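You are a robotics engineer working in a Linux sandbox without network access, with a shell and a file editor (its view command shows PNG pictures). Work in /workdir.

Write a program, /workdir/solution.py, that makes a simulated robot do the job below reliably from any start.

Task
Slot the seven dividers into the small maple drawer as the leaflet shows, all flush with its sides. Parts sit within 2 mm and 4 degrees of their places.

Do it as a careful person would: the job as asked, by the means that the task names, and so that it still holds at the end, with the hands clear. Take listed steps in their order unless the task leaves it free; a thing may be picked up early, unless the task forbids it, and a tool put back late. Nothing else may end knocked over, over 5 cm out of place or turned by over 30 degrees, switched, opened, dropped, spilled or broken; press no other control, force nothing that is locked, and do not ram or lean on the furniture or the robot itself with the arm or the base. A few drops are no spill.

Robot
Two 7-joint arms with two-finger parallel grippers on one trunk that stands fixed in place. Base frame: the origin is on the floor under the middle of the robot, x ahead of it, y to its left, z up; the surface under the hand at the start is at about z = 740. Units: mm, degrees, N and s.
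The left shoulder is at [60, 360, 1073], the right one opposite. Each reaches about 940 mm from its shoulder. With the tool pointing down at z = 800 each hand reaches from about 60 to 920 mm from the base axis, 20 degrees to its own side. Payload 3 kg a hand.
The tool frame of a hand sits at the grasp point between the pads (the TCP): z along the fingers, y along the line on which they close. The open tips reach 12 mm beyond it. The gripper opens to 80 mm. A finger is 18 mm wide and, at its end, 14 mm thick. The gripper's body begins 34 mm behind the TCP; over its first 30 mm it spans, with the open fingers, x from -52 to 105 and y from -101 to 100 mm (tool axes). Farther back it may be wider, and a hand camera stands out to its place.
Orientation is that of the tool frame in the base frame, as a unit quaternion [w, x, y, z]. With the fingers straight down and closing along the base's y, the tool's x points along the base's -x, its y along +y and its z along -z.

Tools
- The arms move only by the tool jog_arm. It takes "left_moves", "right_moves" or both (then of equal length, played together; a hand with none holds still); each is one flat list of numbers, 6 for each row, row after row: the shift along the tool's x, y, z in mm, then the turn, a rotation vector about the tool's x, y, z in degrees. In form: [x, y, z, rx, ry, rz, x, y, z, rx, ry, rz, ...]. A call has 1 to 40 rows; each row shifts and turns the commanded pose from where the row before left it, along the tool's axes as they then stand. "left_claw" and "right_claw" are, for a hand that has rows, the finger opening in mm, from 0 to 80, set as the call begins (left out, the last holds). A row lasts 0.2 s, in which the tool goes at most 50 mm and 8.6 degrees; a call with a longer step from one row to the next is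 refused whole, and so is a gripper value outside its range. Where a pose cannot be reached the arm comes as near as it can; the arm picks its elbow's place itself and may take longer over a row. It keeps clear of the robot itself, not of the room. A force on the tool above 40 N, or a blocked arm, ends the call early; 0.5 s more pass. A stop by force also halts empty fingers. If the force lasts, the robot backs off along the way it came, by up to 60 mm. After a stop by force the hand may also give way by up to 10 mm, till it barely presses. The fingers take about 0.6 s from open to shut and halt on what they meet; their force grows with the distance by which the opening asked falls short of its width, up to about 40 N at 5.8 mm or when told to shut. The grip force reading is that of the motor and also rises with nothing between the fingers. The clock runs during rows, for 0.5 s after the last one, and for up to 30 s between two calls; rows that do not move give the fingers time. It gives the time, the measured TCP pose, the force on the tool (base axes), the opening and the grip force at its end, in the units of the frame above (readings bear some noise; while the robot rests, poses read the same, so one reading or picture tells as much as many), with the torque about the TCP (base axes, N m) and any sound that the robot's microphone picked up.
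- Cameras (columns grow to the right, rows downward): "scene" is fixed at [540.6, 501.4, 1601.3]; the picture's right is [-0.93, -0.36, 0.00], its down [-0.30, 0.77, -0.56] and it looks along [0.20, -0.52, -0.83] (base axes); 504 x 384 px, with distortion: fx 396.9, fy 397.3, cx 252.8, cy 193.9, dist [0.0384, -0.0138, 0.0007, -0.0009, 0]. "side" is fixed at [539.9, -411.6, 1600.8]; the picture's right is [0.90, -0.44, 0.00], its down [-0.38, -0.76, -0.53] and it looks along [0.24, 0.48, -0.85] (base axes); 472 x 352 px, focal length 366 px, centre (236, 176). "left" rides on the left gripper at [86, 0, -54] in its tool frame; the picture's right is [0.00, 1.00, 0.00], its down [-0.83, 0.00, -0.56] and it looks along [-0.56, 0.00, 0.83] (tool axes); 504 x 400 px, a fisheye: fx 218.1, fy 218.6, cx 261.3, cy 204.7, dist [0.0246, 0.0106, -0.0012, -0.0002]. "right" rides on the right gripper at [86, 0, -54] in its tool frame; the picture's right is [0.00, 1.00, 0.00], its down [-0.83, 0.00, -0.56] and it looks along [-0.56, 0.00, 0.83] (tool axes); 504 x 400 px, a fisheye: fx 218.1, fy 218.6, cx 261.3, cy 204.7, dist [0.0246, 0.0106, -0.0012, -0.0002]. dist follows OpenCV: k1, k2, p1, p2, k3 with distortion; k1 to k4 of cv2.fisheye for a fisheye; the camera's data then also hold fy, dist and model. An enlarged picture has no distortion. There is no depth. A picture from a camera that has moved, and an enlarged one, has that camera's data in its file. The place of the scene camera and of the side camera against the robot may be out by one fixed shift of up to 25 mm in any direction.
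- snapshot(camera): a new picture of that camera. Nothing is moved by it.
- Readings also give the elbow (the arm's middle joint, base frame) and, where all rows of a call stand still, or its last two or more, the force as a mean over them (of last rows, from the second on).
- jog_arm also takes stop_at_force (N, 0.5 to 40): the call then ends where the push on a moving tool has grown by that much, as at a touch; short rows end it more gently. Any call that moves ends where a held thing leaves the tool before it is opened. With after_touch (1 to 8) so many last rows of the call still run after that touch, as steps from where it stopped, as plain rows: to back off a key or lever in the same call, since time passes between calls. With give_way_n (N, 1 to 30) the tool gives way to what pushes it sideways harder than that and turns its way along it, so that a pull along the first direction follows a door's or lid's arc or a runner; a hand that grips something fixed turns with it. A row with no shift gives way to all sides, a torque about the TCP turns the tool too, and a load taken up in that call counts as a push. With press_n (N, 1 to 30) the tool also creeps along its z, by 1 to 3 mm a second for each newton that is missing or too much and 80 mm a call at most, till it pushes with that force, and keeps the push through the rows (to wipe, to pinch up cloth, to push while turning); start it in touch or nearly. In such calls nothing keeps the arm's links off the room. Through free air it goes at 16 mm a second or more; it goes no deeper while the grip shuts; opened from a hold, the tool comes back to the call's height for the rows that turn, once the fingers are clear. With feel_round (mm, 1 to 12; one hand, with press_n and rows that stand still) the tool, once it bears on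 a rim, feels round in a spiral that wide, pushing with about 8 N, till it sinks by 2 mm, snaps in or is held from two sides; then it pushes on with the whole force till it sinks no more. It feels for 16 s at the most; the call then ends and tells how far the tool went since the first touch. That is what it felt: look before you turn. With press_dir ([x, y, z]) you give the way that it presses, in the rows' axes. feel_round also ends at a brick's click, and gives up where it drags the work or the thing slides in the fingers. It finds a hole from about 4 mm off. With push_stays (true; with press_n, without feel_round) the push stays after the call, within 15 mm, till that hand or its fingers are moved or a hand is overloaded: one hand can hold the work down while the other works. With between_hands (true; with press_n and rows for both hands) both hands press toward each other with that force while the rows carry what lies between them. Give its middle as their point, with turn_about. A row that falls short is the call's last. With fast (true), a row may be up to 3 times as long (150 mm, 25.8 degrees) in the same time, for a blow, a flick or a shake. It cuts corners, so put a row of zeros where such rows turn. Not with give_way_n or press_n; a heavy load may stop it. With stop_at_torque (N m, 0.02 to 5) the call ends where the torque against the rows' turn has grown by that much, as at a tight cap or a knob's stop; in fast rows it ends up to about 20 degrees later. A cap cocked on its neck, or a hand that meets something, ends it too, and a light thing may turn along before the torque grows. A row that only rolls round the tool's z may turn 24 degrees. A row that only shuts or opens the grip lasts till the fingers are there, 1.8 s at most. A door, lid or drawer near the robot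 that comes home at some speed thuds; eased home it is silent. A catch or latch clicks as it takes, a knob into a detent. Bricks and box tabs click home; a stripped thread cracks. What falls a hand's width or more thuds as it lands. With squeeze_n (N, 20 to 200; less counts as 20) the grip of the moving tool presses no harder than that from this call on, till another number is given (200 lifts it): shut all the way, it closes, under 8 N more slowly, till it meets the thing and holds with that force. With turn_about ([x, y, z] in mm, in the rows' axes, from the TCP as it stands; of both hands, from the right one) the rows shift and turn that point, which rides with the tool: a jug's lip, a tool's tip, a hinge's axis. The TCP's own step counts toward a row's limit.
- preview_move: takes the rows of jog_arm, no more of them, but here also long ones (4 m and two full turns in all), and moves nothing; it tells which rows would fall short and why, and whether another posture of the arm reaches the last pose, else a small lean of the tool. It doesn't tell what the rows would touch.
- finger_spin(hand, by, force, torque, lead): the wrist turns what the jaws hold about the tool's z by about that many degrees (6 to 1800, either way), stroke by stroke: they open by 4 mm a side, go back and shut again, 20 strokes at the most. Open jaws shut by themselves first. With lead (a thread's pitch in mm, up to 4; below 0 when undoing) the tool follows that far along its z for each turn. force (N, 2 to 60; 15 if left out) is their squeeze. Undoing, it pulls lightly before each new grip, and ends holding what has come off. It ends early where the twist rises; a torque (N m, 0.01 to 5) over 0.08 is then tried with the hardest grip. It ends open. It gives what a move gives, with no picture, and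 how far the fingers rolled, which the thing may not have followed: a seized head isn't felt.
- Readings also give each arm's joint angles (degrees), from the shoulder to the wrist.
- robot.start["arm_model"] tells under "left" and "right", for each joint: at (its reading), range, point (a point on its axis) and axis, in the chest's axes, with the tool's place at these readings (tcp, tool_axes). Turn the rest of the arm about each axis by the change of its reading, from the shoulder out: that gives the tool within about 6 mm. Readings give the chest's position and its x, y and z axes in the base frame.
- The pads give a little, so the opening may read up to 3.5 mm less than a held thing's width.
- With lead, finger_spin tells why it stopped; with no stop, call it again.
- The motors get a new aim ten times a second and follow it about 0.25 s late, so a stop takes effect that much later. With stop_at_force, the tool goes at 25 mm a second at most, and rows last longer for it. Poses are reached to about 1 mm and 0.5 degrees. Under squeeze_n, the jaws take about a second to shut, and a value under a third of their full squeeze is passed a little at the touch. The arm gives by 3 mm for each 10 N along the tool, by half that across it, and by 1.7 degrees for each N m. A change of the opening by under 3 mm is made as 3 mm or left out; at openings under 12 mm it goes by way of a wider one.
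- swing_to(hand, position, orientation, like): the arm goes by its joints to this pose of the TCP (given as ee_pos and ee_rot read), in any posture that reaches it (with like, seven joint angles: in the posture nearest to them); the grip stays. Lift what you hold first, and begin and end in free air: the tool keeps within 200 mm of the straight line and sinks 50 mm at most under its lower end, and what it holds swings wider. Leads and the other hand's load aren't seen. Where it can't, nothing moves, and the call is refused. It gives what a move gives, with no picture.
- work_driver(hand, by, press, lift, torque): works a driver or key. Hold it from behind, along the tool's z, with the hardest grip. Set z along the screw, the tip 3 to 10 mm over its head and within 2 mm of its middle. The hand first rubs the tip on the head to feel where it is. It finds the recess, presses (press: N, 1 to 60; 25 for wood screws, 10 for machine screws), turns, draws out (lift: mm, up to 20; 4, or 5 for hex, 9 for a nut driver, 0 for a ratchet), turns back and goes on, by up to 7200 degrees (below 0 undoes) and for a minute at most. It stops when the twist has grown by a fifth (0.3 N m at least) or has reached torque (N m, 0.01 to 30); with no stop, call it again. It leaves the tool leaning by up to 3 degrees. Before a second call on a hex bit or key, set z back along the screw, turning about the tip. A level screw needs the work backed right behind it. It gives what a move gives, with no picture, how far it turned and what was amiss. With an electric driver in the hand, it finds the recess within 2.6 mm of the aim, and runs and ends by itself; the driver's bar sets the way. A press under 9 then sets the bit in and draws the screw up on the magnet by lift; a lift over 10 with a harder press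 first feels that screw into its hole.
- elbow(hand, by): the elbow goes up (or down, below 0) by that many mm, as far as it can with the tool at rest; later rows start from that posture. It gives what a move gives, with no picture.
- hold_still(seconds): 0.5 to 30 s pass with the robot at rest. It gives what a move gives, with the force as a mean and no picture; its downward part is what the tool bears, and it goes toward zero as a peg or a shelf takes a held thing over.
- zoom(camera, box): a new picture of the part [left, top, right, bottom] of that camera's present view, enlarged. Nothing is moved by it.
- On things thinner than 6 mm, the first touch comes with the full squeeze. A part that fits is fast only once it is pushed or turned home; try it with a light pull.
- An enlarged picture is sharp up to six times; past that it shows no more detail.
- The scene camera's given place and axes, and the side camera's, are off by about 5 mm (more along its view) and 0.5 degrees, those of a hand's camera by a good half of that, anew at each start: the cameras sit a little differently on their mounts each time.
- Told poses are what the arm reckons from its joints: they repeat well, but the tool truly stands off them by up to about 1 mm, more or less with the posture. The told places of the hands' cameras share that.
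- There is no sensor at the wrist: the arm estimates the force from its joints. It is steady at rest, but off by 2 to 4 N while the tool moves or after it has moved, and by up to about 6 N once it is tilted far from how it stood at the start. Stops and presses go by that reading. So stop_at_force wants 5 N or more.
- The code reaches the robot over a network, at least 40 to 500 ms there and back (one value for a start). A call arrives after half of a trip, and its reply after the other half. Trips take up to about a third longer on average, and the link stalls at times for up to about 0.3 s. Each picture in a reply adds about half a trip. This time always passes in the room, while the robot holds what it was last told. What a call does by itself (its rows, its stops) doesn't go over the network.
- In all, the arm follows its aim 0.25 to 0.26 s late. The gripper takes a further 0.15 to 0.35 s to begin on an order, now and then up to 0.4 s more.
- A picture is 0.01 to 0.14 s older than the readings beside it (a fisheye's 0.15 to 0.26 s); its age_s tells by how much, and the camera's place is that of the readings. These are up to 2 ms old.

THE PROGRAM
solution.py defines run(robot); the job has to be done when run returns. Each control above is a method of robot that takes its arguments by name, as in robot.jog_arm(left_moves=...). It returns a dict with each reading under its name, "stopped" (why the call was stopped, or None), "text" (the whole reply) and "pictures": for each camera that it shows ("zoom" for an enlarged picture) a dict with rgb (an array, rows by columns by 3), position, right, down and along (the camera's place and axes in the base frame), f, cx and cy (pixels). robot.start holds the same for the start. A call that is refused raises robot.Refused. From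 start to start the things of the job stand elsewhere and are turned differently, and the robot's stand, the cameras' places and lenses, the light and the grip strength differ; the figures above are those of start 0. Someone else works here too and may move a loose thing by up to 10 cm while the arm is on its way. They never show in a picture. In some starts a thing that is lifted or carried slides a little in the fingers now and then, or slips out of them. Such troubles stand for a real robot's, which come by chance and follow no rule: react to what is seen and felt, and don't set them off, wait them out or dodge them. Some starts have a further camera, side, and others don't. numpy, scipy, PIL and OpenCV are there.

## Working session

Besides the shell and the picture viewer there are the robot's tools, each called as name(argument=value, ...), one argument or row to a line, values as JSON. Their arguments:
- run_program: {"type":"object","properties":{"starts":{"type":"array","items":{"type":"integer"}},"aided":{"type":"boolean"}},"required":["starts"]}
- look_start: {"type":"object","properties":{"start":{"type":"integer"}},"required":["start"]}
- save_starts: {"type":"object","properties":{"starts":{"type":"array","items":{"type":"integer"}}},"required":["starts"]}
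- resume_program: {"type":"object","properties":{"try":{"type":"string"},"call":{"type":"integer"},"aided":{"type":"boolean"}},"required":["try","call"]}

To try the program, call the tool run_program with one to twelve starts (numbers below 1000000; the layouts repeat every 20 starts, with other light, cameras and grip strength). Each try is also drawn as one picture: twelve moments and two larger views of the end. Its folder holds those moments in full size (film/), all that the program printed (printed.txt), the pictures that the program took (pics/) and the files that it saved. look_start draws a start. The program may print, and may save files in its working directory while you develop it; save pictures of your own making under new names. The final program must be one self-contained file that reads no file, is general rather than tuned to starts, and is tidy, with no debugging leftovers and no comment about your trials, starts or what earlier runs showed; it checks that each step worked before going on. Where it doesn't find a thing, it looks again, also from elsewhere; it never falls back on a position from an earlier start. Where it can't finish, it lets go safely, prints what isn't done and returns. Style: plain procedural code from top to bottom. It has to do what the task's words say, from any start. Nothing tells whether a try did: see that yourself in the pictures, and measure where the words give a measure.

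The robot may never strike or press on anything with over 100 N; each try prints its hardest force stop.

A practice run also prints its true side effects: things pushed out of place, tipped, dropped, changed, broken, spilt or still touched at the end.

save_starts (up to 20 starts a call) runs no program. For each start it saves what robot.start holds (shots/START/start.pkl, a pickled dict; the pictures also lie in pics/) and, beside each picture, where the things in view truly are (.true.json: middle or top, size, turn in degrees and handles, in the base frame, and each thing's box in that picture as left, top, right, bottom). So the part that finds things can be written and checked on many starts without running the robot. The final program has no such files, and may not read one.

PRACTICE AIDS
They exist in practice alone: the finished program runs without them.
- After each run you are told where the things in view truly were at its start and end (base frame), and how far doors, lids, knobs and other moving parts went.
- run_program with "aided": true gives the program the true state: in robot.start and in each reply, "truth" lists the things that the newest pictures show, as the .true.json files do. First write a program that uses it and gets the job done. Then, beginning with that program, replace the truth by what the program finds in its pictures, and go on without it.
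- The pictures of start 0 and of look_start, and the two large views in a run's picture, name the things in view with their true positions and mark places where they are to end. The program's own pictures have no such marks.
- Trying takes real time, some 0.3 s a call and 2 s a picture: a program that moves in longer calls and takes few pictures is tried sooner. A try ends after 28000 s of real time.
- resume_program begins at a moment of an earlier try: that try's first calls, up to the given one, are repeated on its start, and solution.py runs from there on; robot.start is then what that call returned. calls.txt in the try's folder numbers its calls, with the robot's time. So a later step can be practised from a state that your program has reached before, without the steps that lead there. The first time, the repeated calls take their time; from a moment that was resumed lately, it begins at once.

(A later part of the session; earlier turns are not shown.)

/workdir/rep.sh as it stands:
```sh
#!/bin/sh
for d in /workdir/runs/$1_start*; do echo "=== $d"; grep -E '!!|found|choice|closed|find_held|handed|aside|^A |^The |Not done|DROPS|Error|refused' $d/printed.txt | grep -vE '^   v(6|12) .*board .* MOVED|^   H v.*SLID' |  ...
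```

```bash
cd /workdir && ./rep.sh 018 200 | grep -vE '^   closed|!! search|^DROPS'
```

```text
=== /workdir/runs/018_start80
!! FAKE MOVE left board -36 -7 -4
   v27 t=160.8 left seen left board 0.86/444 searched d [34.66 12.06 -0.36  4.51] at [787.32 300.49 800.85  -4.33] !! MOVED
   !! not taken 35.9 0.0 None
!! FAKE MOVE drawer -69 -9 -20
   v42 t=240.7 right seen drawer 0.80/966 searched d [63.04 30.31 -0.04 20.05] at [616.84  33.6  802.95   2.68] !! MOVED
!! DROP short 0.62 12 21 t=365.5 v67 call 159
   found True t=391.5 v72 call 173 [ 637.75  179.42  743.33  -26.91 -141.58   87.35] seated False rel seat [-63.98  28.71 -59.6  -71.04 109.24 -67.66]
   choice None
A short divider lies where it can't be grasped.
Not done: these dividers are not in the drawer: short, short, short.
=== /workdir/runs/018_start81
!! DROP cross up 0.4 2 20 t=90.6 v14 call 36
   found True t=113.7 v19 call 50 [569.05 157.04 800.79  -0.1    0.03  -9.98] seated False rel seat [227.84  93.81  -1.98  -0.05   0.08 -99.16]
   choice ('left', 'w 9.0 open 28 cost 0 hold at [  0.   0. -10.] z [ 0.  0. -1.] x [-1.  0. -0.]', 'passes', 0)
   !! entry failed cross up 0
!! FAKE MOVE right board -82 49 -11
   v48 t=261.2 right seen right board 0.77/614 searched d [ 90.08 -31.36   1.22  11.43] at [ 595.31 -315.06  801.05    0.04] !! MOVED
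   !! not taken 35.8 0.1 None
!! DROP long 0.92 15 15 t=278.9 v50 call 125
   found True t=302.6 v55 call 139 [ 606.64 -115.87  787.01    1.12  175.82   -0.81] seated False rel seat [  0.78   0.65 -15.65   0.08 175.82  -0.58]
   choice ('right', 'w 9.0 open 28 cost 0 hold at [  0.  -0. -45.] z [-0.  0.  1.] x [1. 0. 0.]', 'passes', 0)
!! FAKE MOVE drawer -23 55 6
   v68 t=384.9 right seen drawer 0.73/1120 searched d [ 18.7  -57.5    0.3   -6.05] at [604.67 -73.   802.85  -1.09] !! MOVED
     v99 t=520.3 x 0.0 y [ 0.3 -0. ] z [-7.7 -6.7] F [-0.6  0.5 -0.8] | grip [-0.    1.   10.04 -1.16  0.23] m 0.92 s 0.71 !! SLID | drawer 0.75/865 d [-0.32 -0.49  0.11 -0.05] | miss [ 0.2  0.6 -0.1 
=== /workdir/runs/018_start82
!! DROP cross up 0.27 8 21 t=101.6 v16 call 44
   found True t=128.0 v22 call 60 [706.89 185.9  765.97   8.76 123.45 122.86] seated False rel seat [214.2   -4.   -36.38  73.08  63.6   63.28]
   choice ('left', 'w 55.0 open 69.0 cost 27 hold at [-105.    11.   -27.5] z [-0. -1. -0.] x [ 1. -0.  0.]', 'passes', 1)
!! hand_over t=152.1 v22 call 68 left
   find_held t=168.3 v24 call 73 m 0.69/221 change [-0.77 -0.76  0.5   0.18  0.   -0.26]
!! park left [-48, -19, 62, 129, 69, 68, -199] -> [-27, -26, 11, 152, 6, 54, -21] None [ 429.8  470.2 1028. ] t=190.7 v24 call 82
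   handed True right t=190.7 v24 call 82 J [-27, -26, 11, 152, 6, 54, -21] [37, 18, -14, 109, 62, 52, -195]
!! FAKE MOVE drawer -90 -4 3
   v25 t=195.9 right seen drawer 0.79/998 searched d [90.72 -1.35  0.13 -3.3 ] at [651.79 -28.85 802.48  -0.19] !! MOVED
   !! entry failed long 0
   !! entry failed long 1
!! FAKE MOVE left board -29 -52 -10
   v81 t=427.4 left seen left board 0.85/413 searched d [19.1  56.81  0.25 10.22] at [694.59 220.58 800.13   0.22] !! MOVED
   !! not taken 35.9 0.0 None
!! DROP short 0.94 23 23 t=444.4 v83 call 213
   found True t=467.8 v88 call 227 [679.13  39.99 778.12  29.61  86.37  28.24] seated False rel seat [ 10.21  29.11 -24.18 -47.49  95.58  95.27]
   choice ('left', 'w 9.0 open 40 cost 63 hold at [-25.25   0.   -10.5 ] z [ 1.  0. -0.] x [-0.  0. -1.]', 'passes', 1)
   !! NOT closed t=491.7 v88 call 236 left w 9.0 open 40 cost 63 hold at [-25.25   0.   -10.5 ] z [ 1.  0. -0.] x [-0.  0. -1.] reads 39.9 F [ 0.3 -0.7 -0.4] J [18, 43, 16, 86, -20, 57, 41]
   found True t=511.5 v93 call 248 [624.22  28.74 782.38  -1.14 -90.45   0.2 ] seated False rel seat [ 25.19 -25.5  -19.95  69.17 -70.32  69.53]
   choice ('left', 'w 9.0 open 40 cost 63 hold at [ 25.25   0.   -10.5 ] z [-1.  0. -0.] x [-0.  0.  1.]', 'passes', 1)
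!! hand_over t=533.6 v93 call 256 left
   find_held t=544.7 v95 call 261 m 0.80/118 change [-3.39  0.22 -0.08  0.64 -0.38 -0.13]
!! park left [-43, 32, 68, 101, 17, 68, -98] -> [-27, -26, 11, 152, 6, 54, -21] None [ 430.2  470.2 1028.2] t=563.2 v95 call 270
   handed True right t=563.2 v95 call 270 J [-27, -26, 11, 152, 6, 54, -21] [38, 5, -5, 128, 72, 25, -95]
   v96 t=567.0 right seen drawer 0.80/954 searched d [  1.36 -38.67  -0.54  -1.49] at [650.33 -67.18 801.82  -1.95] !! MOVED
     v101 t=579.5 x 3.4 y [ 0.2 -0.1] z [-6.9  5.3] F [ 0.8 -1.6  1.5] | grip [1.58 0.84 9.93 4.37 0.15] m 0.91 s 0.76 !! SLID | drawer 0.75/1082 d [-0.29  0.04  0.25  0.03] | miss [-0.5  0.2 -0.7 -0.
     v103 t=585.6 x -1.3 y [0.3 0. ] z [-4.5 -8.9] F [2.2 1.1 1.8] | grip [ 0.46  0.86 10.11  0.89  0.1 ] m 0.96 s 0.86 !! SLID | drawer 0.73/906 d [-0.29  1.24 -0.29  0.02] | miss [-0.3 -0.   0.2 -0.
=== /workdir/runs/018_start83
!! DROP long 0.64 11 16 t=154.5 v28 call 70
   found True t=176.0 v33 call 84 [601.23 138.26 791.75 -24.6  120.19 117.2 ] seated False rel seat [  1.89  25.03 -11.32 -26.07 120.59 118.04]
   choice ('left', 'w 55.0 open 69.0 cost 14 hold at [-78.    0.  -27.5] z [ 0.26 -0.97 -0.  ] x [0.97 0.26 0.  ]', 'passes', 1)
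!! hand_over t=204.2 v33 call 92 left
   find_held t=220.3 v35 call 97 m 0.80/309 change [ 0.32  0.28 -0.01 -2.34 -0.06 -0.17]
!! park left [-83, 25, 114, 138, 15, 17, -143] -> [-4, -26, -12, 151, -7, 54, -11] None [ 429.7  470.2 1029.3] t=245.3 v35 call 106
   handed True right t=245.3 v35 call 106 J [-4, -26, -12, 151, -7, 54, -11] [18, 32, 4, 85, 43, 72, -184]
!! FAKE MOVE right board -18 -30 -13
   v46 t=289.9 right seen right board 0.83/622 searched d [ 6.91 37.04  0.57 13.19] at [ 736.4  -215.09  801.27   -5.38] !! MOVED
   !! not taken 35.8 0.0 None
!! park right [46, 47, -43, 98, 40, 52, 5] -> [-27, -26, 10, 151, 6, 54, -21] None [ 430.2 -469.7 1029.2] t=297.8 v46 call 129
!! DROP cross down 0.98 23 23 t=365.3 v60 call 165
   found True t=389.2 v65 call 179 [492.09  86.16 807.81 -70.21 -67.61  67.87] seated False rel seat [ 15.19  53.05   4.44 -89.91   0.45  -0.31]
   choice ('left', 'w 55.0 open 69.0 cost 24 hold at [-78.  -11.  -27.5] z [-0.  1. -0.] x [ 1.  0. -0.]', 'passes', 1)
!! hand_over t=418.5 v65 call 188 left
   find_held t=429.1 v67 call 193 m 0.70/317 change [ 0.39 -0.6  -2.02 -2.16  0.69 -0.11]
   handed True right t=445.5 v67 call 201 J [-10, -26, -7, 151, -3, 55, -14] [35, 13, -13, 114, 60, 59, -24]
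   !! entry failed cross down 0
   !! entry failed cross down 1
!! FAKE MOVE drawer -3 -68 -18
   v116 t=641.3 right seen drawer 0.84/1121 searched d [-19.69  65.83  -0.13  18.15] at [595.13  69.55 803.65  -1.43] !! MOVED
=== /workdir/runs/018_start84
!! DROP cross up 0.36 8 22 t=83.7 v14 call 36
   found True t=104.5 v19 call 50 [606.87 336.61 744.81 -88.46  -3.59   3.69] seated False rel seat [197.99  43.18 -58.35 -68.63  67.61 -69.33]
   choice None
A cross up divider lies where it can't be grasped.
Not done: these dividers are not in the drawer: cross up, long, long, cross down, short, short, short.
=== /workdir/runs/018_start85
!! FAKE MOVE right board -94 -18 14
   v37 t=178.1 right seen right board 0.87/557 searched d [ 95.66   0.6    0.19 -14.08] at [ 688.13 -208.13  801.32   -3.25] !! MOVED
   !! not taken 36.5 0.1 None
!! put_aside t=194.7 v41 call 94 right grip [-0.75  0.48 -4.89  0.   -0.14  0.07] failures 0
   !! t=205.9 right stopped in row 11 (right hand): the force on the tool changed by as much as was asked; the commanded pose now lies on the row's line, as far along as  F [-1.1  0.1  1. ] w 8.5 at [
   aside [ 610.78 -353.77  795.41   -0.     -0.14   -3.14] J [-1, 18, 1, 127, -1, 35, 4]
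   found True t=227.5 v46 call 111 [ 610.15 -353.88  795.46    0.14    0.05   -3.1 ] seated False rel seat [-134.08 -353.63   -7.72    0.12   -0.03   -6.68]
   choice ('right', 'w 9.0 open 28 cost 0 hold at [  0.   0. -10.] z [ 0.  0. -1.] x [-1.  0. -0.]', 'passes', 0)
!! DROP cross down 0.2 15 22 t=305.8 v58 call 147
   found True t=328.7 v63 call 161 [674.16  13.75 858.71  -0.55  -0.36  73.67] seated False rel seat [-35.24  -4.33  55.19  -0.65   0.14 -19.76]
   choice ('right', 'w 9.0 open 28 cost 0 hold at [  0.   0. -10.] z [ 0.  0. -1.] x [-1.  0. -0.]', 'passes', 0)
!! FAKE MOVE drawer -25 87 8
   v64 t=357.4 right seen drawer 0.76/974 searched d [  7.89 -90.04  -0.05  -7.6 ] at [718.57  51.8  803.42   3.48] !! MOVED
!! DROP short 0.72 12 21 t=417.3 v77 call 201
   found True t=440.3 v82 call 215 [734.81 215.5  760.26 -48.12  79.05 -49.1 ] seated False rel seat [-81.26  26.17 -42.99 -86.13  23.58  18.99]
   choice ('left', 'w 55.0 open 69.0 cost 25 hold at [-24.  -11.  -27.5] z [ 0.26  0.97 -0.  ] x [-0.97  0.26 -0.  ]', 'passes', 1)
!! hand_over t=462.0 v82 call 223 left
   find_held t=476.9 v84 call 228 m 0.85/105 change [ 1.59 -0.02 -0.3  -0.68  0.57 -1.25]
!! park left [-37, 9, 56, 114, 44, 54, -187] -> [-1, -26, -15, 151, -8, 55, -10] None [ 430.1  470.1 1029.8] t=499.0 v84 call 237
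   handed True right t=499.0 v84 call 237 J [-1, -26, -15, 151, -8, 55, -10] [-6, 11, 34, 122, 58, 42, -209]
!! put_aside t=499.0 v84 call 237 right grip [-24.     0.     9.94   0.     0.   180.  ] failures 0
   !! t=512.1 right stopped in row 12 (right hand): the force on the tool changed by as much as was asked; the commanded pose now lies on the row's line, as far along as  F [-1.1 -0.4 -0.5] w 9.0 at [
   aside [ 607.97 -355.02  795.19    0.18   -0.    176.22] J [4, 23, -4, 123, 3, 35, 2]
   found True t=534.0 v89 call 254 [ 606.94 -355.09  795.37   -0.14   -0.63  176.9 ] seated False rel seat [ 481.26 -136.39   -8.34   -0.25    0.45  -96.66]
   choice ('right', 'w 9.0 open 28 cost 0 hold at [  0.   0. -10.] z [-0.  0. -1.] x [ 1. -0. -0.]', 'passes', 0)
=== /workdir/runs/018_start86
!! DROP cross up 0.46 17 22 t=106.0 v16 call 44
   found True t=128.3 v21 call 58 [630.8  104.15 831.98  11.11 -12.89  90.14] seated False rel seat [  8.59   1.95  28.71  -0.8  -15.1    3.93]
   choice ('right', 'w 9.0 open 28 cost 0 hold at [  0.   0. -10.] z [ 0.  0. -1.] x [-1.  0. -0.]', 'passes', 0)
   !! t=255.9 right stopped in row 6 (right hand): the held thing left the tool; the commanded pose is now the measured one F [-0.6 -1.  -1.3] w 0.0 at [ 745.2 -164.5  813.4]
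   !! not taken 0.0 31.1 [-0.22  0.   10.19  0.    0.42  0.  ]
   found True t=273.3 v50 call 133 [ 745.4  -164.99  800.84   -1.09    0.12   -0.12] seated False rel seat [ 180.69 -207.31   -1.75   -1.16   -0.04    3.23]
   choice ('right', 'w 9.0 open 28 cost 0 hold at [  0.   0. -10.] z [ 0.  0. -1.] x [-1.  0. -0.]', 'passes', 0)
!! FAKE MOVE right board -9 -79 6
   v61 t=336.8 right seen right board 0.85/460 searched d [17.4  78.32  0.29 -5.81] at [ 744.87 -164.5   801.     -0.09] !! MOVED
   !! not taken 35.7 0.0 None
   !! t=403.7 left stopped in row 9 (left hand): the held thing left the tool; the commanded pose is now the measured one F [ 0.6  1.  -0.3] w 0.0 at [644.1 366.  908.6]
   !! travel short left [580.   183.36 878.93 -93.2 ] [181.72  57.07 -45.47   0.26   6.66 -70.28] 549
   H v75 t=403.7 !! FAIL x -188.8 y [17.6 84.1] z [60.5 62.6] F [-1.   0.5 -0.3] | None | left board 0.77/377 d [ 1.65  0.46  0.49 -0.07] | miss [ 0.  0.  0.  0.  0. -0.]
   found True t=420.7 v80 call 210 [ 650.2   344.3   766.7    -8.45  123.41 -123.36] seated False rel seat [-169.08   56.    -35.7   -74.3    60.98  -61.13]
   choice ('left', 'w 70.5 open 80 cost 16 hold at [ -0.  -11.  -41.5] z [ 0.  1. -0.] x [-0. -0. -1.]', 'passes', 1)
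!! hand_over t=440.0 v80 call 218 left
   find_held t=451.9 v82 call 223 m 0.64/111 change [ 0.31  0.66  1.72 -0.22  0.85 -0.32]
!! park left [-30, 34, 56, 90, 18, 72, -98] -> [-25, -26, 8, 151, 4, 54, -20] None [ 430.   470.5 1028.2] t=469.6 v82 call 232
   handed True right t=469.6 v82 call 232 J [-25, -26, 8, 151, 4, 54, -20] [59, 11, -29, 120, 74, 30, -184]
   !! entry failed short 0
!! park right [82, 52, -42, 86, 38, 57, -56] -> [-30, -26, 13, 151, 7, 55, -22] None [ 430.1 -469.9 1028.9] t=530.1 v98 call 262
!! DROP short 0.07 16 21 t=545.8 v100 call 271
   found True t=567.9 v105 call 285 [586.1    3.26 807.13 -62.23 -80.78  80.06] seated False rel seat [-14.27 -13.01   4.19 -90.03 -14.37  14.6 ]
   choice ('left', 'w 70.5 open 80 cost 16 hold at [ -0.  -11.  -41.5] z [ 0.  1. -0.] x [-0. -0. -1.]', 'passes', 1)
!! hand_over t=596.4 v105 call 294 left
   find_held t=608.8 v107 call 299 m 0.66/110 change [-0.54  0.16  1.66  0.96  0.33 -0.02]
   handed True right t=624.6 v107 call 307 J [-37, -27, 20, 151, 11, 55, -25] [62, 12, -33, 120, 72, 30, -182]
!! FAKE MOVE drawer -6 60 -16
   v108 t=629.6 right seen drawer 0.75/1398 searched d [ 25.73 -54.77   0.2   16.18] at [578.46 100.44 803.04  -3.33] !! MOVED
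!! park right [88, 35, -49, 118, 38, 44, -70] -> [-30, -26, 13, 151, 7, 55, -22] None [ 429.9 -469.7 1028.7] t=672.5 v119 call 330
!! park left [-22, 22, 50, 124, -24, 44, 40] -> [-44, -29, 27, 151, 15, 56, -29] None [ 429.2  469.6 1029. ] t=742.1 v133 call 366
=== /workdir/runs/018_start87
!! FAKE MOVE drawer -97 7 -9
   v27 t=136.1 left seen drawer 0.85/693 searched d [95.98 15.1  -0.47  9.02] at [702.06 165.08 803.17  -3.71] !! MOVED
!! FAKE MOVE right board -42 -7 -13
   v53 t=255.5 left seen right board 0.82/530 searched d [38.55 17.11  0.44 12.67] at [ 696.39 -115.88  800.6    -2.82] !! MOVED
   !! not taken 36.0 0.1 None
!! DROP short 0.73 10 22 t=321.8 v67 call 158
   found True t=343.8 v72 call 172 [707.52  28.87 742.96 -91.32   1.15  -0.76] seated False rel seat [216.12  69.59 -60.26 -69.38 -71.88  70.52]
   choice ('right', 'w 70.5 open 80 cost 22 hold at [ -0.  -11.  -41.5] z [0.   0.97 0.26] x [-0.    0.26 -0.97]', 'passes', 1)
!! hand_over t=370.5 v72 call 181 right
   find_held t=379.2 v74 call 186 m 0.71/114 change [-0.28 -2.73 -0.3   2.07  0.92 -1.17]
   handed True left t=394.7 v74 call 194 J [-6, 21, 31, 106, 45, 66, -25] [-29, -26, 12, 151, 7, 54, -22]
!! DROP short 0.34 10 22 t=447.2 v86 call 222
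   found True t=469.0 v91 call 236 [750.45  -3.52 754.79 -80.56  66.76 -89.65] seated False rel seat [ -83.76 -113.21  -47.7    14.01 -115.38  113.05]
   choice ('left', 'w 55.0 open 69.0 cost 19 hold at [ 24.  -11.  -27.5] z [ 0.  1. -0.] x [-1.  0. -0.]', 'passes', 1)
!! hand_over t=497.3 v91 call 245 left
   find_held t=510.7 v93 call 250 m 0.88/136 change [ 0.54 -1.09  0.05  0.62 -0.1   0.35]
   handed False left t=520.8 v93 call 252 J [-38, 17, 70, 126, 45, 33, -187] [-13, -25, -4, 151, -2, 54, -15]
!! put_aside t=520.8 v93 call 252 left grip [-23.46  27.55  -9.97 -89.38   0.2    0.36] failures 0
   !! t=532.7 left stopped in row 7 (left hand): the force on the tool changed by as much as was asked; the commanded pose now lies on the row's line, as far along as th F [ 0.3 -0.1  1.2] w 53.9 at [
   aside [603.03 592.12 756.62 -89.49   0.47   0.27] J [-33, 30, 13, 116, -11, 36, -13]
   found True t=554.1 v98 call 269 [ 603.66  538.96  744.45   -3.46  126.42 -126.46] seated False rel seat [449.65  63.87 -58.69 -65.92 -73.7   72.92]
   choice ('left', 'w 70.5 open 80 cost 16 hold at [ -0.  -11.  -41.5] z [ 0.  1. -0.] x [-0. -0. -1.]', 'passes', 1)
!! hand_over t=574.5 v98 call 277 left
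   find_held t=587.5 v100 call 282 m 0.72/110 change [ 0.04 -0.7   0.5  -0.43  0.11  0.4 ]
!! park left [-36, 26, 59, 101, 24, 69, -102] -> [-4, -26, -12, 151, -6, 54, -11] None [ 429.5  469.8 1028.5] t=606.4 v100 call 291
   handed True right t=606.4 v100 call 291 J [-4, -26, -12, 151, -6, 54, -11] [67, 6, -34, 126, 75, 27, -186]
!! park right [78, 49, -45, 94, 41, 55, -68] -> [10, -28, -26, 151, -15, 55, -5] None [ 430.1 -470.3 1028.6] t=648.2 v110 call 311
=== /workdir/runs/018_start88
!! DROP cross up 0.9 17 17 t=102.4 v16 call 44
   found True t=123.1 v21 call 58 [ 644.07 -115.85  830.19   22.19   -0.4  -174.7 ] seated False rel seat [  -0.91    4.03   27.26   22.24   -0.84 -176.3 ]
   choice ('right', 'w 9.0 open 28 cost 0 hold at [  0.   0. -10.] z [-0.  0. -1.] x [ 1. -0. -0.]', 'passes', 0)
!! FAKE MOVE left board -57 -25 15
   v32 t=190.5 left seen left board 0.80/534 searched d [ 61.4    9.2   -0.09 -15.11] at [794.97 216.32 800.83   0.06] !! MOVED
   !! not taken 35.7 0.2 None
!! FAKE MOVE drawer -17 -49 -8
   v47 t=264.1 right seen drawer 0.79/941 searched d [-50.07  10.47  -0.31   8.31] at [642.11 -68.16 802.62 -88.31] !! MOVED
!! DROP cross down 0.22 11 16 t=318.2 v60 call 155
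   found True t=339.4 v65 call 169 [640.02 -17.75 802.48   0.36  -0.11   1.71] seated True rel seat [-0.69  0.28 -0.04  0.36 -0.1   0.04]
=== /workdir/runs/018_start92
!! put_aside t=163.1 v28 call 65 right grip [ 0.27  0.33 -2.93  0.   -0.19 -0.02] failures 0
   !! t=179.3 right stopped in row 11 (right hand): the force on the tool changed by as much as was asked; the commanded pose now lies on the row's line, as far along as  F [-0.2  0.   1.6] w 8.6 at [
   aside [ 624.76 -315.26  794.97    0.11   -0.07    0.1 ] J [-1, 21, 6, 124, -3, 36, 7]
   found True t=205.0 v33 call 82 [ 625.04 -314.68  794.82   -0.47    0.12    0.14] seated False rel seat [ 71.1  350.6   -8.1   -0.18  -0.77 175.94]
   choice ('right', 'w 9.0 open 28 cost 0 hold at [  0.   0. -10.] z [-0.  0. -1.] x [ 1. -0. -0.]', 'passes', 0)
!! DROP short 0.73 13 22 t=454.2 v71 call 182
   found True t=481.4 v76 call 196 [537.36 -59.9  757.04 -90.21 -10.26 -25.65] seated False rel seat [-54.11  92.88 -45.93 -81.11  68.75 -95.27]
   choice None
A short divider lies where it can't be grasped.
Not done: these dividers are not in the drawer: short, short, short.
=== /workdir/runs/018_start94
!! FAKE MOVE left board -81 -25 -18
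   v15 t=99.0 left seen left board 0.84/461 searched d [69.06 49.61  0.56 17.99] at [791.69 310.09 802.33  -0.27] !! MOVED
   !! not taken 35.9 0.1 None
!! DROP short 0.5 12 22 t=381.7 v77 call 183
   found True t=404.9 v82 call 197 [ 732.99 -101.06  742.44 -128.49   -1.17    0.88] seated False rel seat [ -47.81 -102.65  -60.29  -94.1    99.55  -47.66]
   choice None
A short divider lies where it can't be grasped.
Not done: these dividers are not in the drawer: short, short.
=== /workdir/runs/018_start97
!! DROP long 0.28 11 16 t=153.5 v28 call 70
   found True t=174.2 v33 call 84 [594.56 103.78 794.42  88.22 -17.3   14.14] seated False rel seat [ 10.91 -38.15  -8.79  88.65 -14.99  16.67]
   choice ('right', 'w 55.0 open 69.0 cost 10 hold at [105.    0.  -27.5] z [-0. -1. -0.] x [ 1. -0.  0.]', 'passes', 1)
!! hand_over t=206.2 v33 call 93 right
   find_held t=221.6 v35 call 98 m 0.82/186 change [-0.86 -0.43  1.04  0.36  0.3   0.08]
   handed True left t=237.2 v35 call 106 J [22, 16, 5, 112, 63, 28, -180] [-16, -25, 0, 151, 0, 54, -17]
!! DROP short 0.51 4 21 t=448.5 v83 call 218
   found True t=469.4 v88 call 232 [ 797.44 -218.77  809.31   32.91    0.29  175.93] seated False rel seat [-222.63 -233.11    6.79   17.27  -16.02   91.3 ]
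   choice ('right', 'w 9.0 open 28 cost 38 hold at [ 24.   0. -10.] z [-0.26  0.   -0.97] x [ 0.97 -0.   -0.26]', 'passes', 0)
!! put_aside t=490.6 v88 call 240 right grip [25.77  0.    3.41 -0.   15.    0.  ] failures 0
   !! t=497.9 right stopped in row 12 (right hand): the force on the tool changed by as much as was asked; the commanded pose now lies on the row's line, as far along as  F [-2.   2.   0.1] w 9.0 at [
   aside [ 676.02 -315.36  794.84    0.07    0.05    0.36] J [-8, 24, 11, 128, -18, 14, 18]
   found True t=518.8 v93 call 257 [ 675.8  -315.66  739.7   179.72    0.39   -0.15] seated False rel seat [-326.45 -118.51  -63.72  131.31 -122.91   -0.09]
   choice ('right', 'w 9.0 open 28 cost 0 hold at [  0.  -0. -45.] z [0. 0. 1.] x [-1.  0.  0.]', 'passes', 0)
!! FAKE MOVE right board -85 -37 -13
   v104 t=576.0 right seen right board 0.82/346 searched d [75.02 55.8  -0.31 13.23] at [ 745.16 -163.62  800.52    0.29] !! MOVED
   !! not taken 36.0 0.0 None
```

```bash
cd /workdir && ls && cat build.sh && wc -l src/*.py && cat src/z_run.py
```

```text
build.sh
fitdiv.py
fitgeo.py
geo.py
lib0.py
lint.py
mont.py
off.py
old
pics
reach.py
rep.sh
runs
shots
solution.py
src
start0
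t_58.py
t_after.py
t_board.py
t_cal.py
t_dbg.py
t_detect.py
t_drops.py
t_fall.py
t_grasp.py
t_grip.py
t_hand.py
t_held2.py
t_obs.py
t_plan.py
t_short.py
t_slot.py
t_table.py
t_tex.py
tmp
truth.py
vm.py
#!/bin/sh
cd /workdir; cat src/[a-z]_*.py > tmp/final.py
if [ "$1" = final ]; then cp tmp/final.py solution.py; else cat tmp/final.py src/dev.py $1 > solution.py; fi
python -c "import ast;ast.parse(open('solution.py').read())" && wc -l solution.py
   223 src/a_geometry.py
   183 src/b_vision.py
   175 src/c_motion.py
   127 src/d_find.py
   132 src/dev.py
    98 src/e_plan.py
   203 src/f_work.py
   185 src/g_search.py
   187 src/h_recover.py
    48 src/x1.py
    17 src/x10.py
    35 src/x11.py
    69 src/x2.py
    38 src/x3.py
    33 src/x4.py
    34 src/x5.py
    11 src/x6.py
    18 src/x7.py
    29 src/x8.py
    34 src/x9.py
    10 src/xr.py
    81 src/z_run.py
  1970 total


# ---------------------------------------------------------------- the job

def survey(job):
    """Let each hand find the drawer and the board on its own side. True if all was found."""
    for hand in HANDS:
        take_turn(job, hand)
        drawer = calibrate(job, hand)
        if drawer is None:
            print("The drawer was not found.")
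            return False
        x, y, z = drawer["pose"][:3, 3]
        job.update(drawer=drawer, table=z - RIM_OVER_TABLE, leaflet=job.get("leaflet") or leaflet_zone(drawer))
        parts = [(kind, (along, across, 0)) for kind, along, across in RACKS[hand]]
        job["boards"].append(holder(f"{hand} board", parts, level((x, y + 270 * SIDE[hand], job["table"] + RACK_OVER_TABLE))))
        job["holders"] = [drawer] + job["boards"]
        if not look_for(job, hand, job["boards"][-1]):
            print(f"The {hand} board of dividers was not found.")
            return False
    return True


def bring_home(job, part):
    """See a divider through to its seat, whatever befalls it on the way. True if it was seen to be in."""
    for _ in range(50):
        hand = part["hand"]
        if hand is None:
            if not search(job, job["working"], part):
                print(f"A {part['kind']} divider was lost.")
                return False
            if seated(job, part):
                return True
            if not pick_up(job, part):
                print(f"A {part['kind']} divider lies where it can't be grasped.")
                return False
        elif not by_top_edge(part["kind"], inverse(part["grip"]) @ DOWN, part["width"]):
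            if not hand_over(job, part):
                put_aside(job, part)
        elif not well_held(job, part):
            put_aside(job, part)
        elif slot_in(job, hand, part):
            let_go(job, hand, THICKNESS)
            if look_at_seat(job, hand, part) and seated(job, part):
                return True
    print(f"A {part['kind']} divider would not go in.")
    return False


def fill_drawer(job):
    """Work through the leaflet, drawing the drawer near where a seat is out of reach."""
    for _ in range(30):
        steps = plan(job)
        if not steps:
            return
        if steps[0]["pull"] > 15:
            draw_near(job, nearer_hand(job), max(step["pull"] for step in steps) + 5)
        elif part := take(job, steps[0]):
            if not bring_home(job, part):
                return
            refill(job["drawer"], job["drawer"]["parts"] + [(part["kind"], part["seat"])])


def run(robot):
    job = {"robot": robot, "reply": robot.start, "table": 740.0, "working": "right", "pulled": np.zeros(3),
           "drawer": holder("drawer", [], np.eye(4)), "boards": [], "holders": [], "part": {"hand": None}}
    job["aim"] = {hand: tool_pose(job, hand) for hand in HANDS}
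    job["mount"] = {hand: inverse(job["aim"][hand]) @ camera_pose(robot.start["pictures"][hand]) for hand in HANDS}
    job["lens"] = dict(job["mount"])
    try:
        if survey(job):
            fill_drawer(job)
    except robot.Refused as refusal:
        print("A move was refused:", refusal)
    if job["part"]["hand"]:
        put_aside(job, job["part"])
    if not push_back(job):
        print("Not done: the drawer is not back in its place.")
    park(job, job["working"])
    missing = [kind for kind, seats in LEAFLET for seat in seats if (kind, seat) not in job["drawer"]["parts"]]
    print(f"Not done: these dividers are not in the drawer: {', '.join(missing)}." if missing else "All seven dividers are in.")
```

```bash
cd /workdir && cat src/a_geometry.py src/c_motion.py
```

```text
import contextlib
import functools
import itertools

import cv2
import numpy as np
from scipy.optimize import least_squares
from scipy.spatial.transform import Rotation

HANDS = ("left", "right")
HEIGHT, THICKNESS = 55.0, 9.0
LONG_Y, CROSS_X, LAP_DEPTH = 45.0, 51.0, 27.0
HALF_LENGTH = {"cross up": 117.5, "cross down": 117.5, "long": 123.5, "short": 35.25}
RIM_OVER_TABLE, RACK_OVER_TABLE = 64.0, 61.0

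# What stands on each board (kind, x, y), and the leaflet's steps with their seats in the drawer (x, y, yaw).
RACKS = {"left": [("cross up", 0, -55), ("long", 0, 0), ("short", -60, 55)],
         "right": [("cross down", 0, 55), ("long", 0, 0), ("short", -60, -55), ("short", 60, -55)]}
LEAFLET = [("cross up", [(CROSS_X, 0, 90)]),
           ("long", [(0, LONG_Y, 0), (0, -LONG_Y, 0)]),
           ("cross down", [(-CROSS_X, 0, 90)]),
           ("short", [(0, 82.25, -90), (0, -82.25, 90), (88.25, 0, 180)])]


# ---------------------------------------------------------------- frames

def frame(shift=(0, 0, 0), turn=(0, 0, 0)):
    pose = np.eye(4)
    pose[:3, :3] = Rotation.from_rotvec(turn, degrees=True).as_matrix()
    pose[:3, 3] = shift
    return pose


def level(shift, yaw=0.0):
    return frame(shift, (0, 0, yaw))


def twist(pose):
    return np.r_[pose[:3, 3], Rotation.from_matrix(pose[:3, :3]).as_rotvec(degrees=True)]


def inverse(pose):
    return np.linalg.inv(pose)


def carry(pose, points):
    return np.asarray(points, float) @ pose[:3, :3].T + pose[:3, 3]


def heading(pose):
    """The turn about the vertical that is left when the frame's z is swung upright the shortest way."""
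    return float(np.degrees(np.arctan2(pose[1, 0] - pose[0, 1], pose[0, 0] + pose[1, 1])))


def slant(pose):
    """The swing (a rotation vector) that takes the frame's z from upright to where it points."""
    return twist(pose @ level((0, 0, 0), -heading(pose)))[3:]


def upright(pose):
    return level(pose[:3, 3], heading(pose))


def raised(pose, by):
    return frame((0, 0, by)) @ pose


def wrap(angle):
    return (angle + 180.0) % 360.0 - 180.0


DOWN = frame(turn=(0, 180, 0))
HALF_TURN = frame(turn=(0, 0, 180))
ROLLED_OVER, END_OVER_END = frame((0, 0, -HEIGHT), (180, 0, 0)), frame((0, 0, -HEIGHT), (0, 180, 0))


# ---------------------------------------------------------------- shapes

def solid(add, cut=()):
    """A shape made of boxes less boxes: points along its edges, their directions, and its boxes."""
    add, cut = (np.array(b, float).reshape(-1, 3, 2) for b in (add, cut))
    grid = [np.unique(np.concatenate([add, cut])[:, k]) for k in range(3)]
    cells = np.stack(np.meshgrid(*[(g[1:] + g[:-1]) / 2 for g in grid], indexing="ij"), -1)[..., None, :]
    inside = [((cells > b[:, :, 0]) & (cells < b[:, :, 1])).all(-1).any(-1) for b in (add, cut)]
    full = inside[0] & ~inside[1]
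    points, ways, convex = [], [], []
    for k in range(3):
        a, b = (k + 1) % 3, (k + 2) % 3
        q = np.pad(full, 1).transpose(a, b, k).astype(int)
        four = q[1:, 1:], q[:-1, 1:], q[1:, :-1], q[:-1, :-1]
        crease = sum(c << n for n, c in enumerate(four)) * (sum(four) % 2)
        for i, j in zip(*np.nonzero(crease.any(-1))):
            breaks = np.nonzero(np.diff(crease[i, j]))[0]
            for first, last in zip(breaks[:-1], breaks[1:]):
                length = grid[k][last] - grid[k][first]
                if crease[i, j, first + 1] and length > 2.5:
                    count = max(1, int(length / (2.6 if length < 20 else 5.0)))
                    along = np.zeros((count, 3))
                    along[:, a], along[:, b] = grid[a][i], grid[b][j]
                    along[:, k] = np.linspace(grid[k][first], grid[k][last], count + 2)[1:-1]
                    points += list(along)
                    ways += [np.eye(3)[k]] * count
                    convex += [sum(four)[i, j, first + 1] == 1] * count
    boxes = []
    for corner in np.argwhere(full):
        if full[tuple(corner)]:
            span = [slice(c, c + 1) for c in corner]
            for k in (2, 1, 0):
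                while span[k].stop < full.shape[k]:
                    wider = span[:k] + [slice(span[k].start, span[k].stop + 1)] + span[k + 1:]
                    if not full[tuple(wider)].all():
                        break
                    span = wider
            full[tuple(span)] = False
            boxes.append([[g[s.start], g[s.stop]] for g, s in zip(grid, span)])
    return {"points": np.array(points), "ways": np.array(ways), "convex": np.array(convex), "boxes": np.array(boxes)}


def drawer_shape():
    """Origin in the middle of the rim, x toward the back."""
    deep, gap = [-HEIGHT, 0], 4.85
    add = [[[-132, 132], [-126, 126], [-RIM_OVER_TABLE, 0]],
           [[-151.3, -132], [-139.3, 139.3], [-RIM_OVER_TABLE, 18.2]],
           [[-175, -136], [-40, 40], [18.2, 20]]]
    cut = [[[-120, 120], [-114, 114], deep], [[0, 124], [-gap, gap], deep]]
    cut += [[[x - gap, x + gap], [-118, 118], deep] for x in (-CROSS_X, 0, CROSS_X)]
    cut += [[[-124, 124], [y - gap, y + gap], deep] for y in (-LONG_Y, LONG_Y)]
    return solid(add, cut)


def divider_shape(kind):
    """Origin in the middle of the top edge, x along it; a long one has its upper slot toward -x."""
    half, deep, gap = HALF_LENGTH[kind], [-HEIGHT, 0], 4.85
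    upper, lower = [-28, 0], [-HEIGHT, 28 - HEIGHT]
    slots = {"cross up": [(-LONG_Y, upper), (LONG_Y, upper)], "cross down": [(-LONG_Y, lower), (LONG_Y, lower)],
             "long": [(-CROSS_X, upper), (CROSS_X, lower)], "short": []}[kind]
    cut = [[[x - gap, x + gap], [-4.5, 4.5], z] for x, z in slots]
    if slots:
        cut += [[[-gap, gap], y, deep] for y in ([-4.5, -1.5], [1.5, 4.5])]
    return solid([[[-half, half], [-4.5, 4.5], deep]], cut)


def board_shape(side):
    """Origin over its middle, level with the top edges of the dividers that stand in its slots."""
    top = 22 - RACK_OVER_TABLE
    slots = [[[x - HALF_LENGTH[kind] - 2, x + HALF_LENGTH[kind] + 2], [y - 5.25, y + 5.25], [-HEIGHT, top]]
             for kind, x, y in RACKS[side]]
    shape = solid([[[-137.5, 137.5], [-82.5, 82.5], [-RACK_OVER_TABLE, top]]], slots)
    lit = (shape["points"][:, 2] == top) | (abs(shape["points"][:, 1]) > 70) | (abs(shape["points"][:, 0]) > 130)
    return {name: value if name == "boxes" else value[lit] for name, value in shape.items()}


def gripper_boxes(opening):
    """In the tool's frame: the fingers and the body, then the block, the camera with its stalk, and the wrist."""
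    h = opening / 2
    finger = [[[-9, 9], [h, h + 14], [-5, 12]], [[-10, 10], [h + 3, h + 21], [-13, -5]],
              [[-10, 10], [h + 3, h + 27], [-35, -13]]]
    return np.array(finger + [[x, [-y[1], -y[0]], z] for x, y, z in finger] + [
        [[-21, 21], [-101, 101], [-104, -35]], [[-52, -21], [-17, 17], [-88, -44]], [[76, 112], [-17, 17], [-84, -42]],
        [[21, 76], [-6, 6], [-104, -64]], [[-70, 70], [-70, 70], [-240, -104]]], float)


@functools.cache
def gripper_shape(opening):
    return solid(gripper_boxes(opening))


SHAPES = {kind: divider_shape(kind) for kind in HALF_LENGTH}
SHAPES.update({"drawer": drawer_shape(), "left board": board_shape("left"), "right board": board_shape("right")})


def seat_pose(seat):
    return level((seat[0], seat[1], 0), seat[2])


def holder(kind, parts, pose):
    """A drawer or a board as one rigid thing with the dividers in it, each given as (kind, seat)."""
    pieces = []
    for name, seat in [(kind, (0, 0, 0))] + parts:
        shape, at = SHAPES[name], seat_pose(seat)
        pieces.append((carry(at, shape["points"]), shape["ways"] @ at[:3, :3].T, shape["convex"],
                       np.sort(carry(at, shape["boxes"].transpose(0, 2, 1)), axis=1).transpose(0, 2, 1)))
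    shape = dict(zip(("points", "ways", "convex", "boxes"), map(np.concatenate, zip(*pieces))))
    return {"kind": kind, "parts": parts, "pose": pose, "shape": shape}


def divider(kind, pose):
    return {"kind": kind, "pose": pose, "shape": SHAPES[kind]}


def symmetries(kind):
    """The turns that leave a divider as it was."""
    return [np.eye(4)] + {"long": [END_OVER_END], "short": [HALF_TURN, END_OVER_END, ROLLED_OVER]}.get(kind, [HALF_TURN])


def gripper(pose, opening):
    return {"pose": pose, "shape": gripper_shape(opening)}


def leaflet_zone(drawer):
    """The room behind the drawer in which the leaflet leans."""
    pose = level(drawer["pose"][:3, 3] + (145, 0, -RIM_OVER_TABLE)) @ frame(turn=(0, 30, 0))
    return {"pose": pose, "shape": solid([[[0, 300], [-270, 270], [-200, 330]]])}


def clearance(points, things, table):
    """How far points lie outside the table and the things; below 0 inside."""
    room = points[..., 2] - table
    for thing in things:
        x, y, z = np.moveaxis(carry(inverse(thing["pose"]), points), -1, 0)
        for (x0, x1), (y0, y1), (z0, z1) in thing["shape"]["boxes"]:
            room = np.minimum(room, np.max([x0 - x, x - x1, y0 - y, y - y1, z0 - z, z - z1], axis=0))
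    return room


def outline(thing):
    return carry(thing["pose"], thing["shape"]["points"])


def gap(thing, others, table=-np.inf):
    """The least room between a thing and the others or the table."""
    theirs = np.concatenate([outline(other) for other in others])
    return min(clearance(outline(thing), others, table).min(), clearance(theirs, [thing], -np.inf).min())


# ---------------------------------------------------------------- the arms and their cameras

SHOULDER = {"left": np.array([60.0, 360.0]), "right": np.array([60.0, -360.0])}
SIDE = {"left": 1, "right": -1}
TRAVEL_HEIGHT = 170.0


def other_hand(hand):
    return HANDS[1 - HANDS.index(hand)]


def reading(job, hand, name):
    return np.array(job["reply"][f"{hand}_{name}"], float)


def holding(job, hand, width):
    return -4 < reading(job, hand, "grip_width") - width < 3


def tool_pose(job, hand):
    pose = np.eye(4)
    pose[:3, :3] = Rotation.from_quat(np.roll(reading(job, hand, "ee_rot"), -1)).as_matrix()
    pose[:3, 3] = reading(job, hand, "ee_pos")
    return pose


def stretch(hand, spot):
    return float(np.linalg.norm(np.asarray(spot)[:2] - SHOULDER[hand]))


def within_reach(hand, spot, limit):
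    spot = np.array(spot, float)
    spot[:2] = SHOULDER[hand] + (spot[:2] - SHOULDER[hand]) * min(1, limit / stretch(hand, spot))
    return spot


def wrist(pose):
    return pose[:3, 3] - 210 * pose[:3, 2]


def forearm(hand, pose):
    """About which way the forearm points with the tool at this pose."""
    out = (wrist(pose)[:2] - SHOULDER[hand]) / stretch(hand, wrist(pose))
    return np.r_[0.82 * out, -0.57]


def bearing(hand, pose):
    """The heading at which the tool would be in line with the forearm."""
    x, y, _ = carry(frame(turn=-slant(pose @ DOWN)), forearm(hand, pose))
    return float(np.degrees(np.arctan2(y, x)))


def wrist_turn(hand, pose):
    """How far the wrist is turned from the middle of its range with the tool at this pose."""
    return wrap(heading(pose @ DOWN) - bearing(hand, pose) + 45 * SIDE[hand])


def way_between(hand, start, goal, step):
    """Poses along a straight line that turn the wrist the way its range allows."""
    yaw = wrist_turn(hand, goal) - wrist_turn(hand, start) + bearing(hand, goal) - bearing(hand, start)
    swing = slant(goal @ DOWN) - slant(start @ DOWN)
    shift = goal[:3, 3] - start[:3, 3]
    need = max(np.linalg.norm(shift) / step, (abs(yaw) + np.linalg.norm(swing)) / 8.0)
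    pace = np.ones(max(1, int(np.ceil(need))))
    if need > 2:
        pace = np.r_[0.5, pace[1:], 0.5]
    return [frame(start[:3, 3] + share * shift, slant(start @ DOWN) + share * swing)
            @ level((0, 0, 0), heading(start @ DOWN) + share * yaw) @ DOWN for share in np.cumsum(pace) / pace.sum()]


def follow_part(job):
    """Keep the place of the divider in hand up to date, and notice when it has left the fingers."""
    part = job["part"]
    if part["hand"]:
        part["pose"] = tool_pose(job, part["hand"]) @ DOWN @ part["grip"]
        if not holding(job, part["hand"], part["width"]):
            part["hand"] = None


def jog(job, hand, poses, claw=None, **options):
    """Play one row for each pose, keeping track of the commanded pose. Returns why it was stopped, or None."""
    if claw is not None:
        options[f"{hand}_claw"] = float(claw)
    for first in range(0, len(poses), 40):
        aim, rows = job["aim"][hand], []
        for pose in poses[first:first + 40]:
            row = np.round(twist(inverse(aim) @ pose), 1)
            aim = aim @ frame(row[:3], row[3:])
            rows += row.tolist()
        job["reply"] = job["robot"].jog_arm(**{f"{hand}_moves": rows}, **options)
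        job["aim"][hand] = tool_pose(job, hand) if job["reply"]["stopped"] else aim
        follow_part(job)
        if job["reply"]["stopped"]:
            break
    return job["reply"]["stopped"]


def move(job, hand, *goals, step=40.0, **options):
    """Straight lines through the goals, with a short rest at each."""
    poses = []
    for start, goal in zip([job["aim"][hand], *goals], goals):
        poses += way_between(hand, start, goal, step) + [goal]
    return jog(job, hand, poses, **options)


def set_grip(job, hand, opening):
    jog(job, hand, [job["aim"][hand]], claw=opening)
    jog(job, hand, [job["aim"][hand]] * 2)


def travel(job, hand, goal, claw=None):
    """Up, across and down to a pose in free air. True if the tool got there."""
    here, top = job["aim"][hand], job["table"] + TRAVEL_HEIGHT
    far = np.linalg.norm(goal[:2, 3] - here[:2, 3]) > 25 or abs(wrap(heading(goal) - heading(here))) > 10
    corners = [raised(pose, top - pose[2, 3]) for pose in (here, goal) if far and pose[2, 3] < top - 1]
    stopped = move(job, hand, *corners, goal, goal, claw=claw)
    miss = twist(inverse(job["aim"][hand]) @ tool_pose(job, hand))
    there = not stopped and abs(miss[:3]).max() < 2 and abs(miss[3:]).max() < 1
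    miss *= 0.2 if there else 1
    job["aim"][hand] = job["aim"][hand] @ frame(miss[:3], miss[3:])
    return there


def elbow_strayed(job, hand):
    return abs(reading(job, hand, "joint angles")[2]) > 40


def park(job, hand):
    """Move the hand aside, and bring the arm back to its first posture if it has strayed from that."""
    robot, spot = job["robot"], [430.0, 470.0 * SIDE[hand], job["table"] + 290]
    travel(job, hand, level(spot) @ DOWN)
    if elbow_strayed(job, hand):
        with contextlib.suppress(robot.Refused):
            job["reply"] = robot.swing_to(hand=hand, position=spot, orientation=[0, 0, 1, 0],
                                          like=list(robot.start[f"{hand}_joint angles"]))
            job["aim"][hand] = tool_pose(job, hand)
            follow_part(job)


def take_turn(job, hand):
    """Get the other hand out of the way, and this one's arm into a good posture."""
    if job["working"] != hand:
        park(job, job["working"])
    if elbow_strayed(job, hand):
        park(job, hand)
    job["working"] = hand


def take_view(job, hand, box=None):
    """A picture of a hand's camera, or an enlarged part of it, with the true place of its eye."""
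    if box is None:
        reply = job["robot"].snapshot(camera=hand)
    else:
        reply = job["robot"].zoom(camera=hand, box=[int(round(v)) for v in box])
    job["reply"] = {**job["reply"], **reply}
    view = dict(reply["pictures"][hand if box is None else "zoom"])
    tool = camera_pose(view) @ inverse(job["mount"][hand])
    tool[:3, 3] = reading(job, hand, "ee_pos")
    view.update(hand=hand, tool=tool, eye=tool @ job["lens"][hand],
                smooth=cv2.GaussianBlur(view["rgb"].astype(np.float32), (0, 0), 0.6),
                grippers=[(tool_pose(job, h), gripper_boxes(reading(job, h, "grip_width"))[:7 if h == hand else None]
                           + np.array([-2, 2])) for h in HANDS])
    return view


def close_up(job, view, spots, margin):
    """An enlarged picture of the part of a view that holds the given spots."""
    pixels = project(view, carry(inverse(view["eye"]), spots))
    size = np.array(view["rgb"].shape[1::-1])
    pixels = np.clip(pixels, 0, size)
    half = min(np.ptp(pixels, axis=0).max() / 2 + margin, 130)
    middle = np.clip((pixels.min(0) + pixels.max(0)) / 2, half, size - half)
    return take_view(job, view["hand"], np.r_[middle - half, middle + half])
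```

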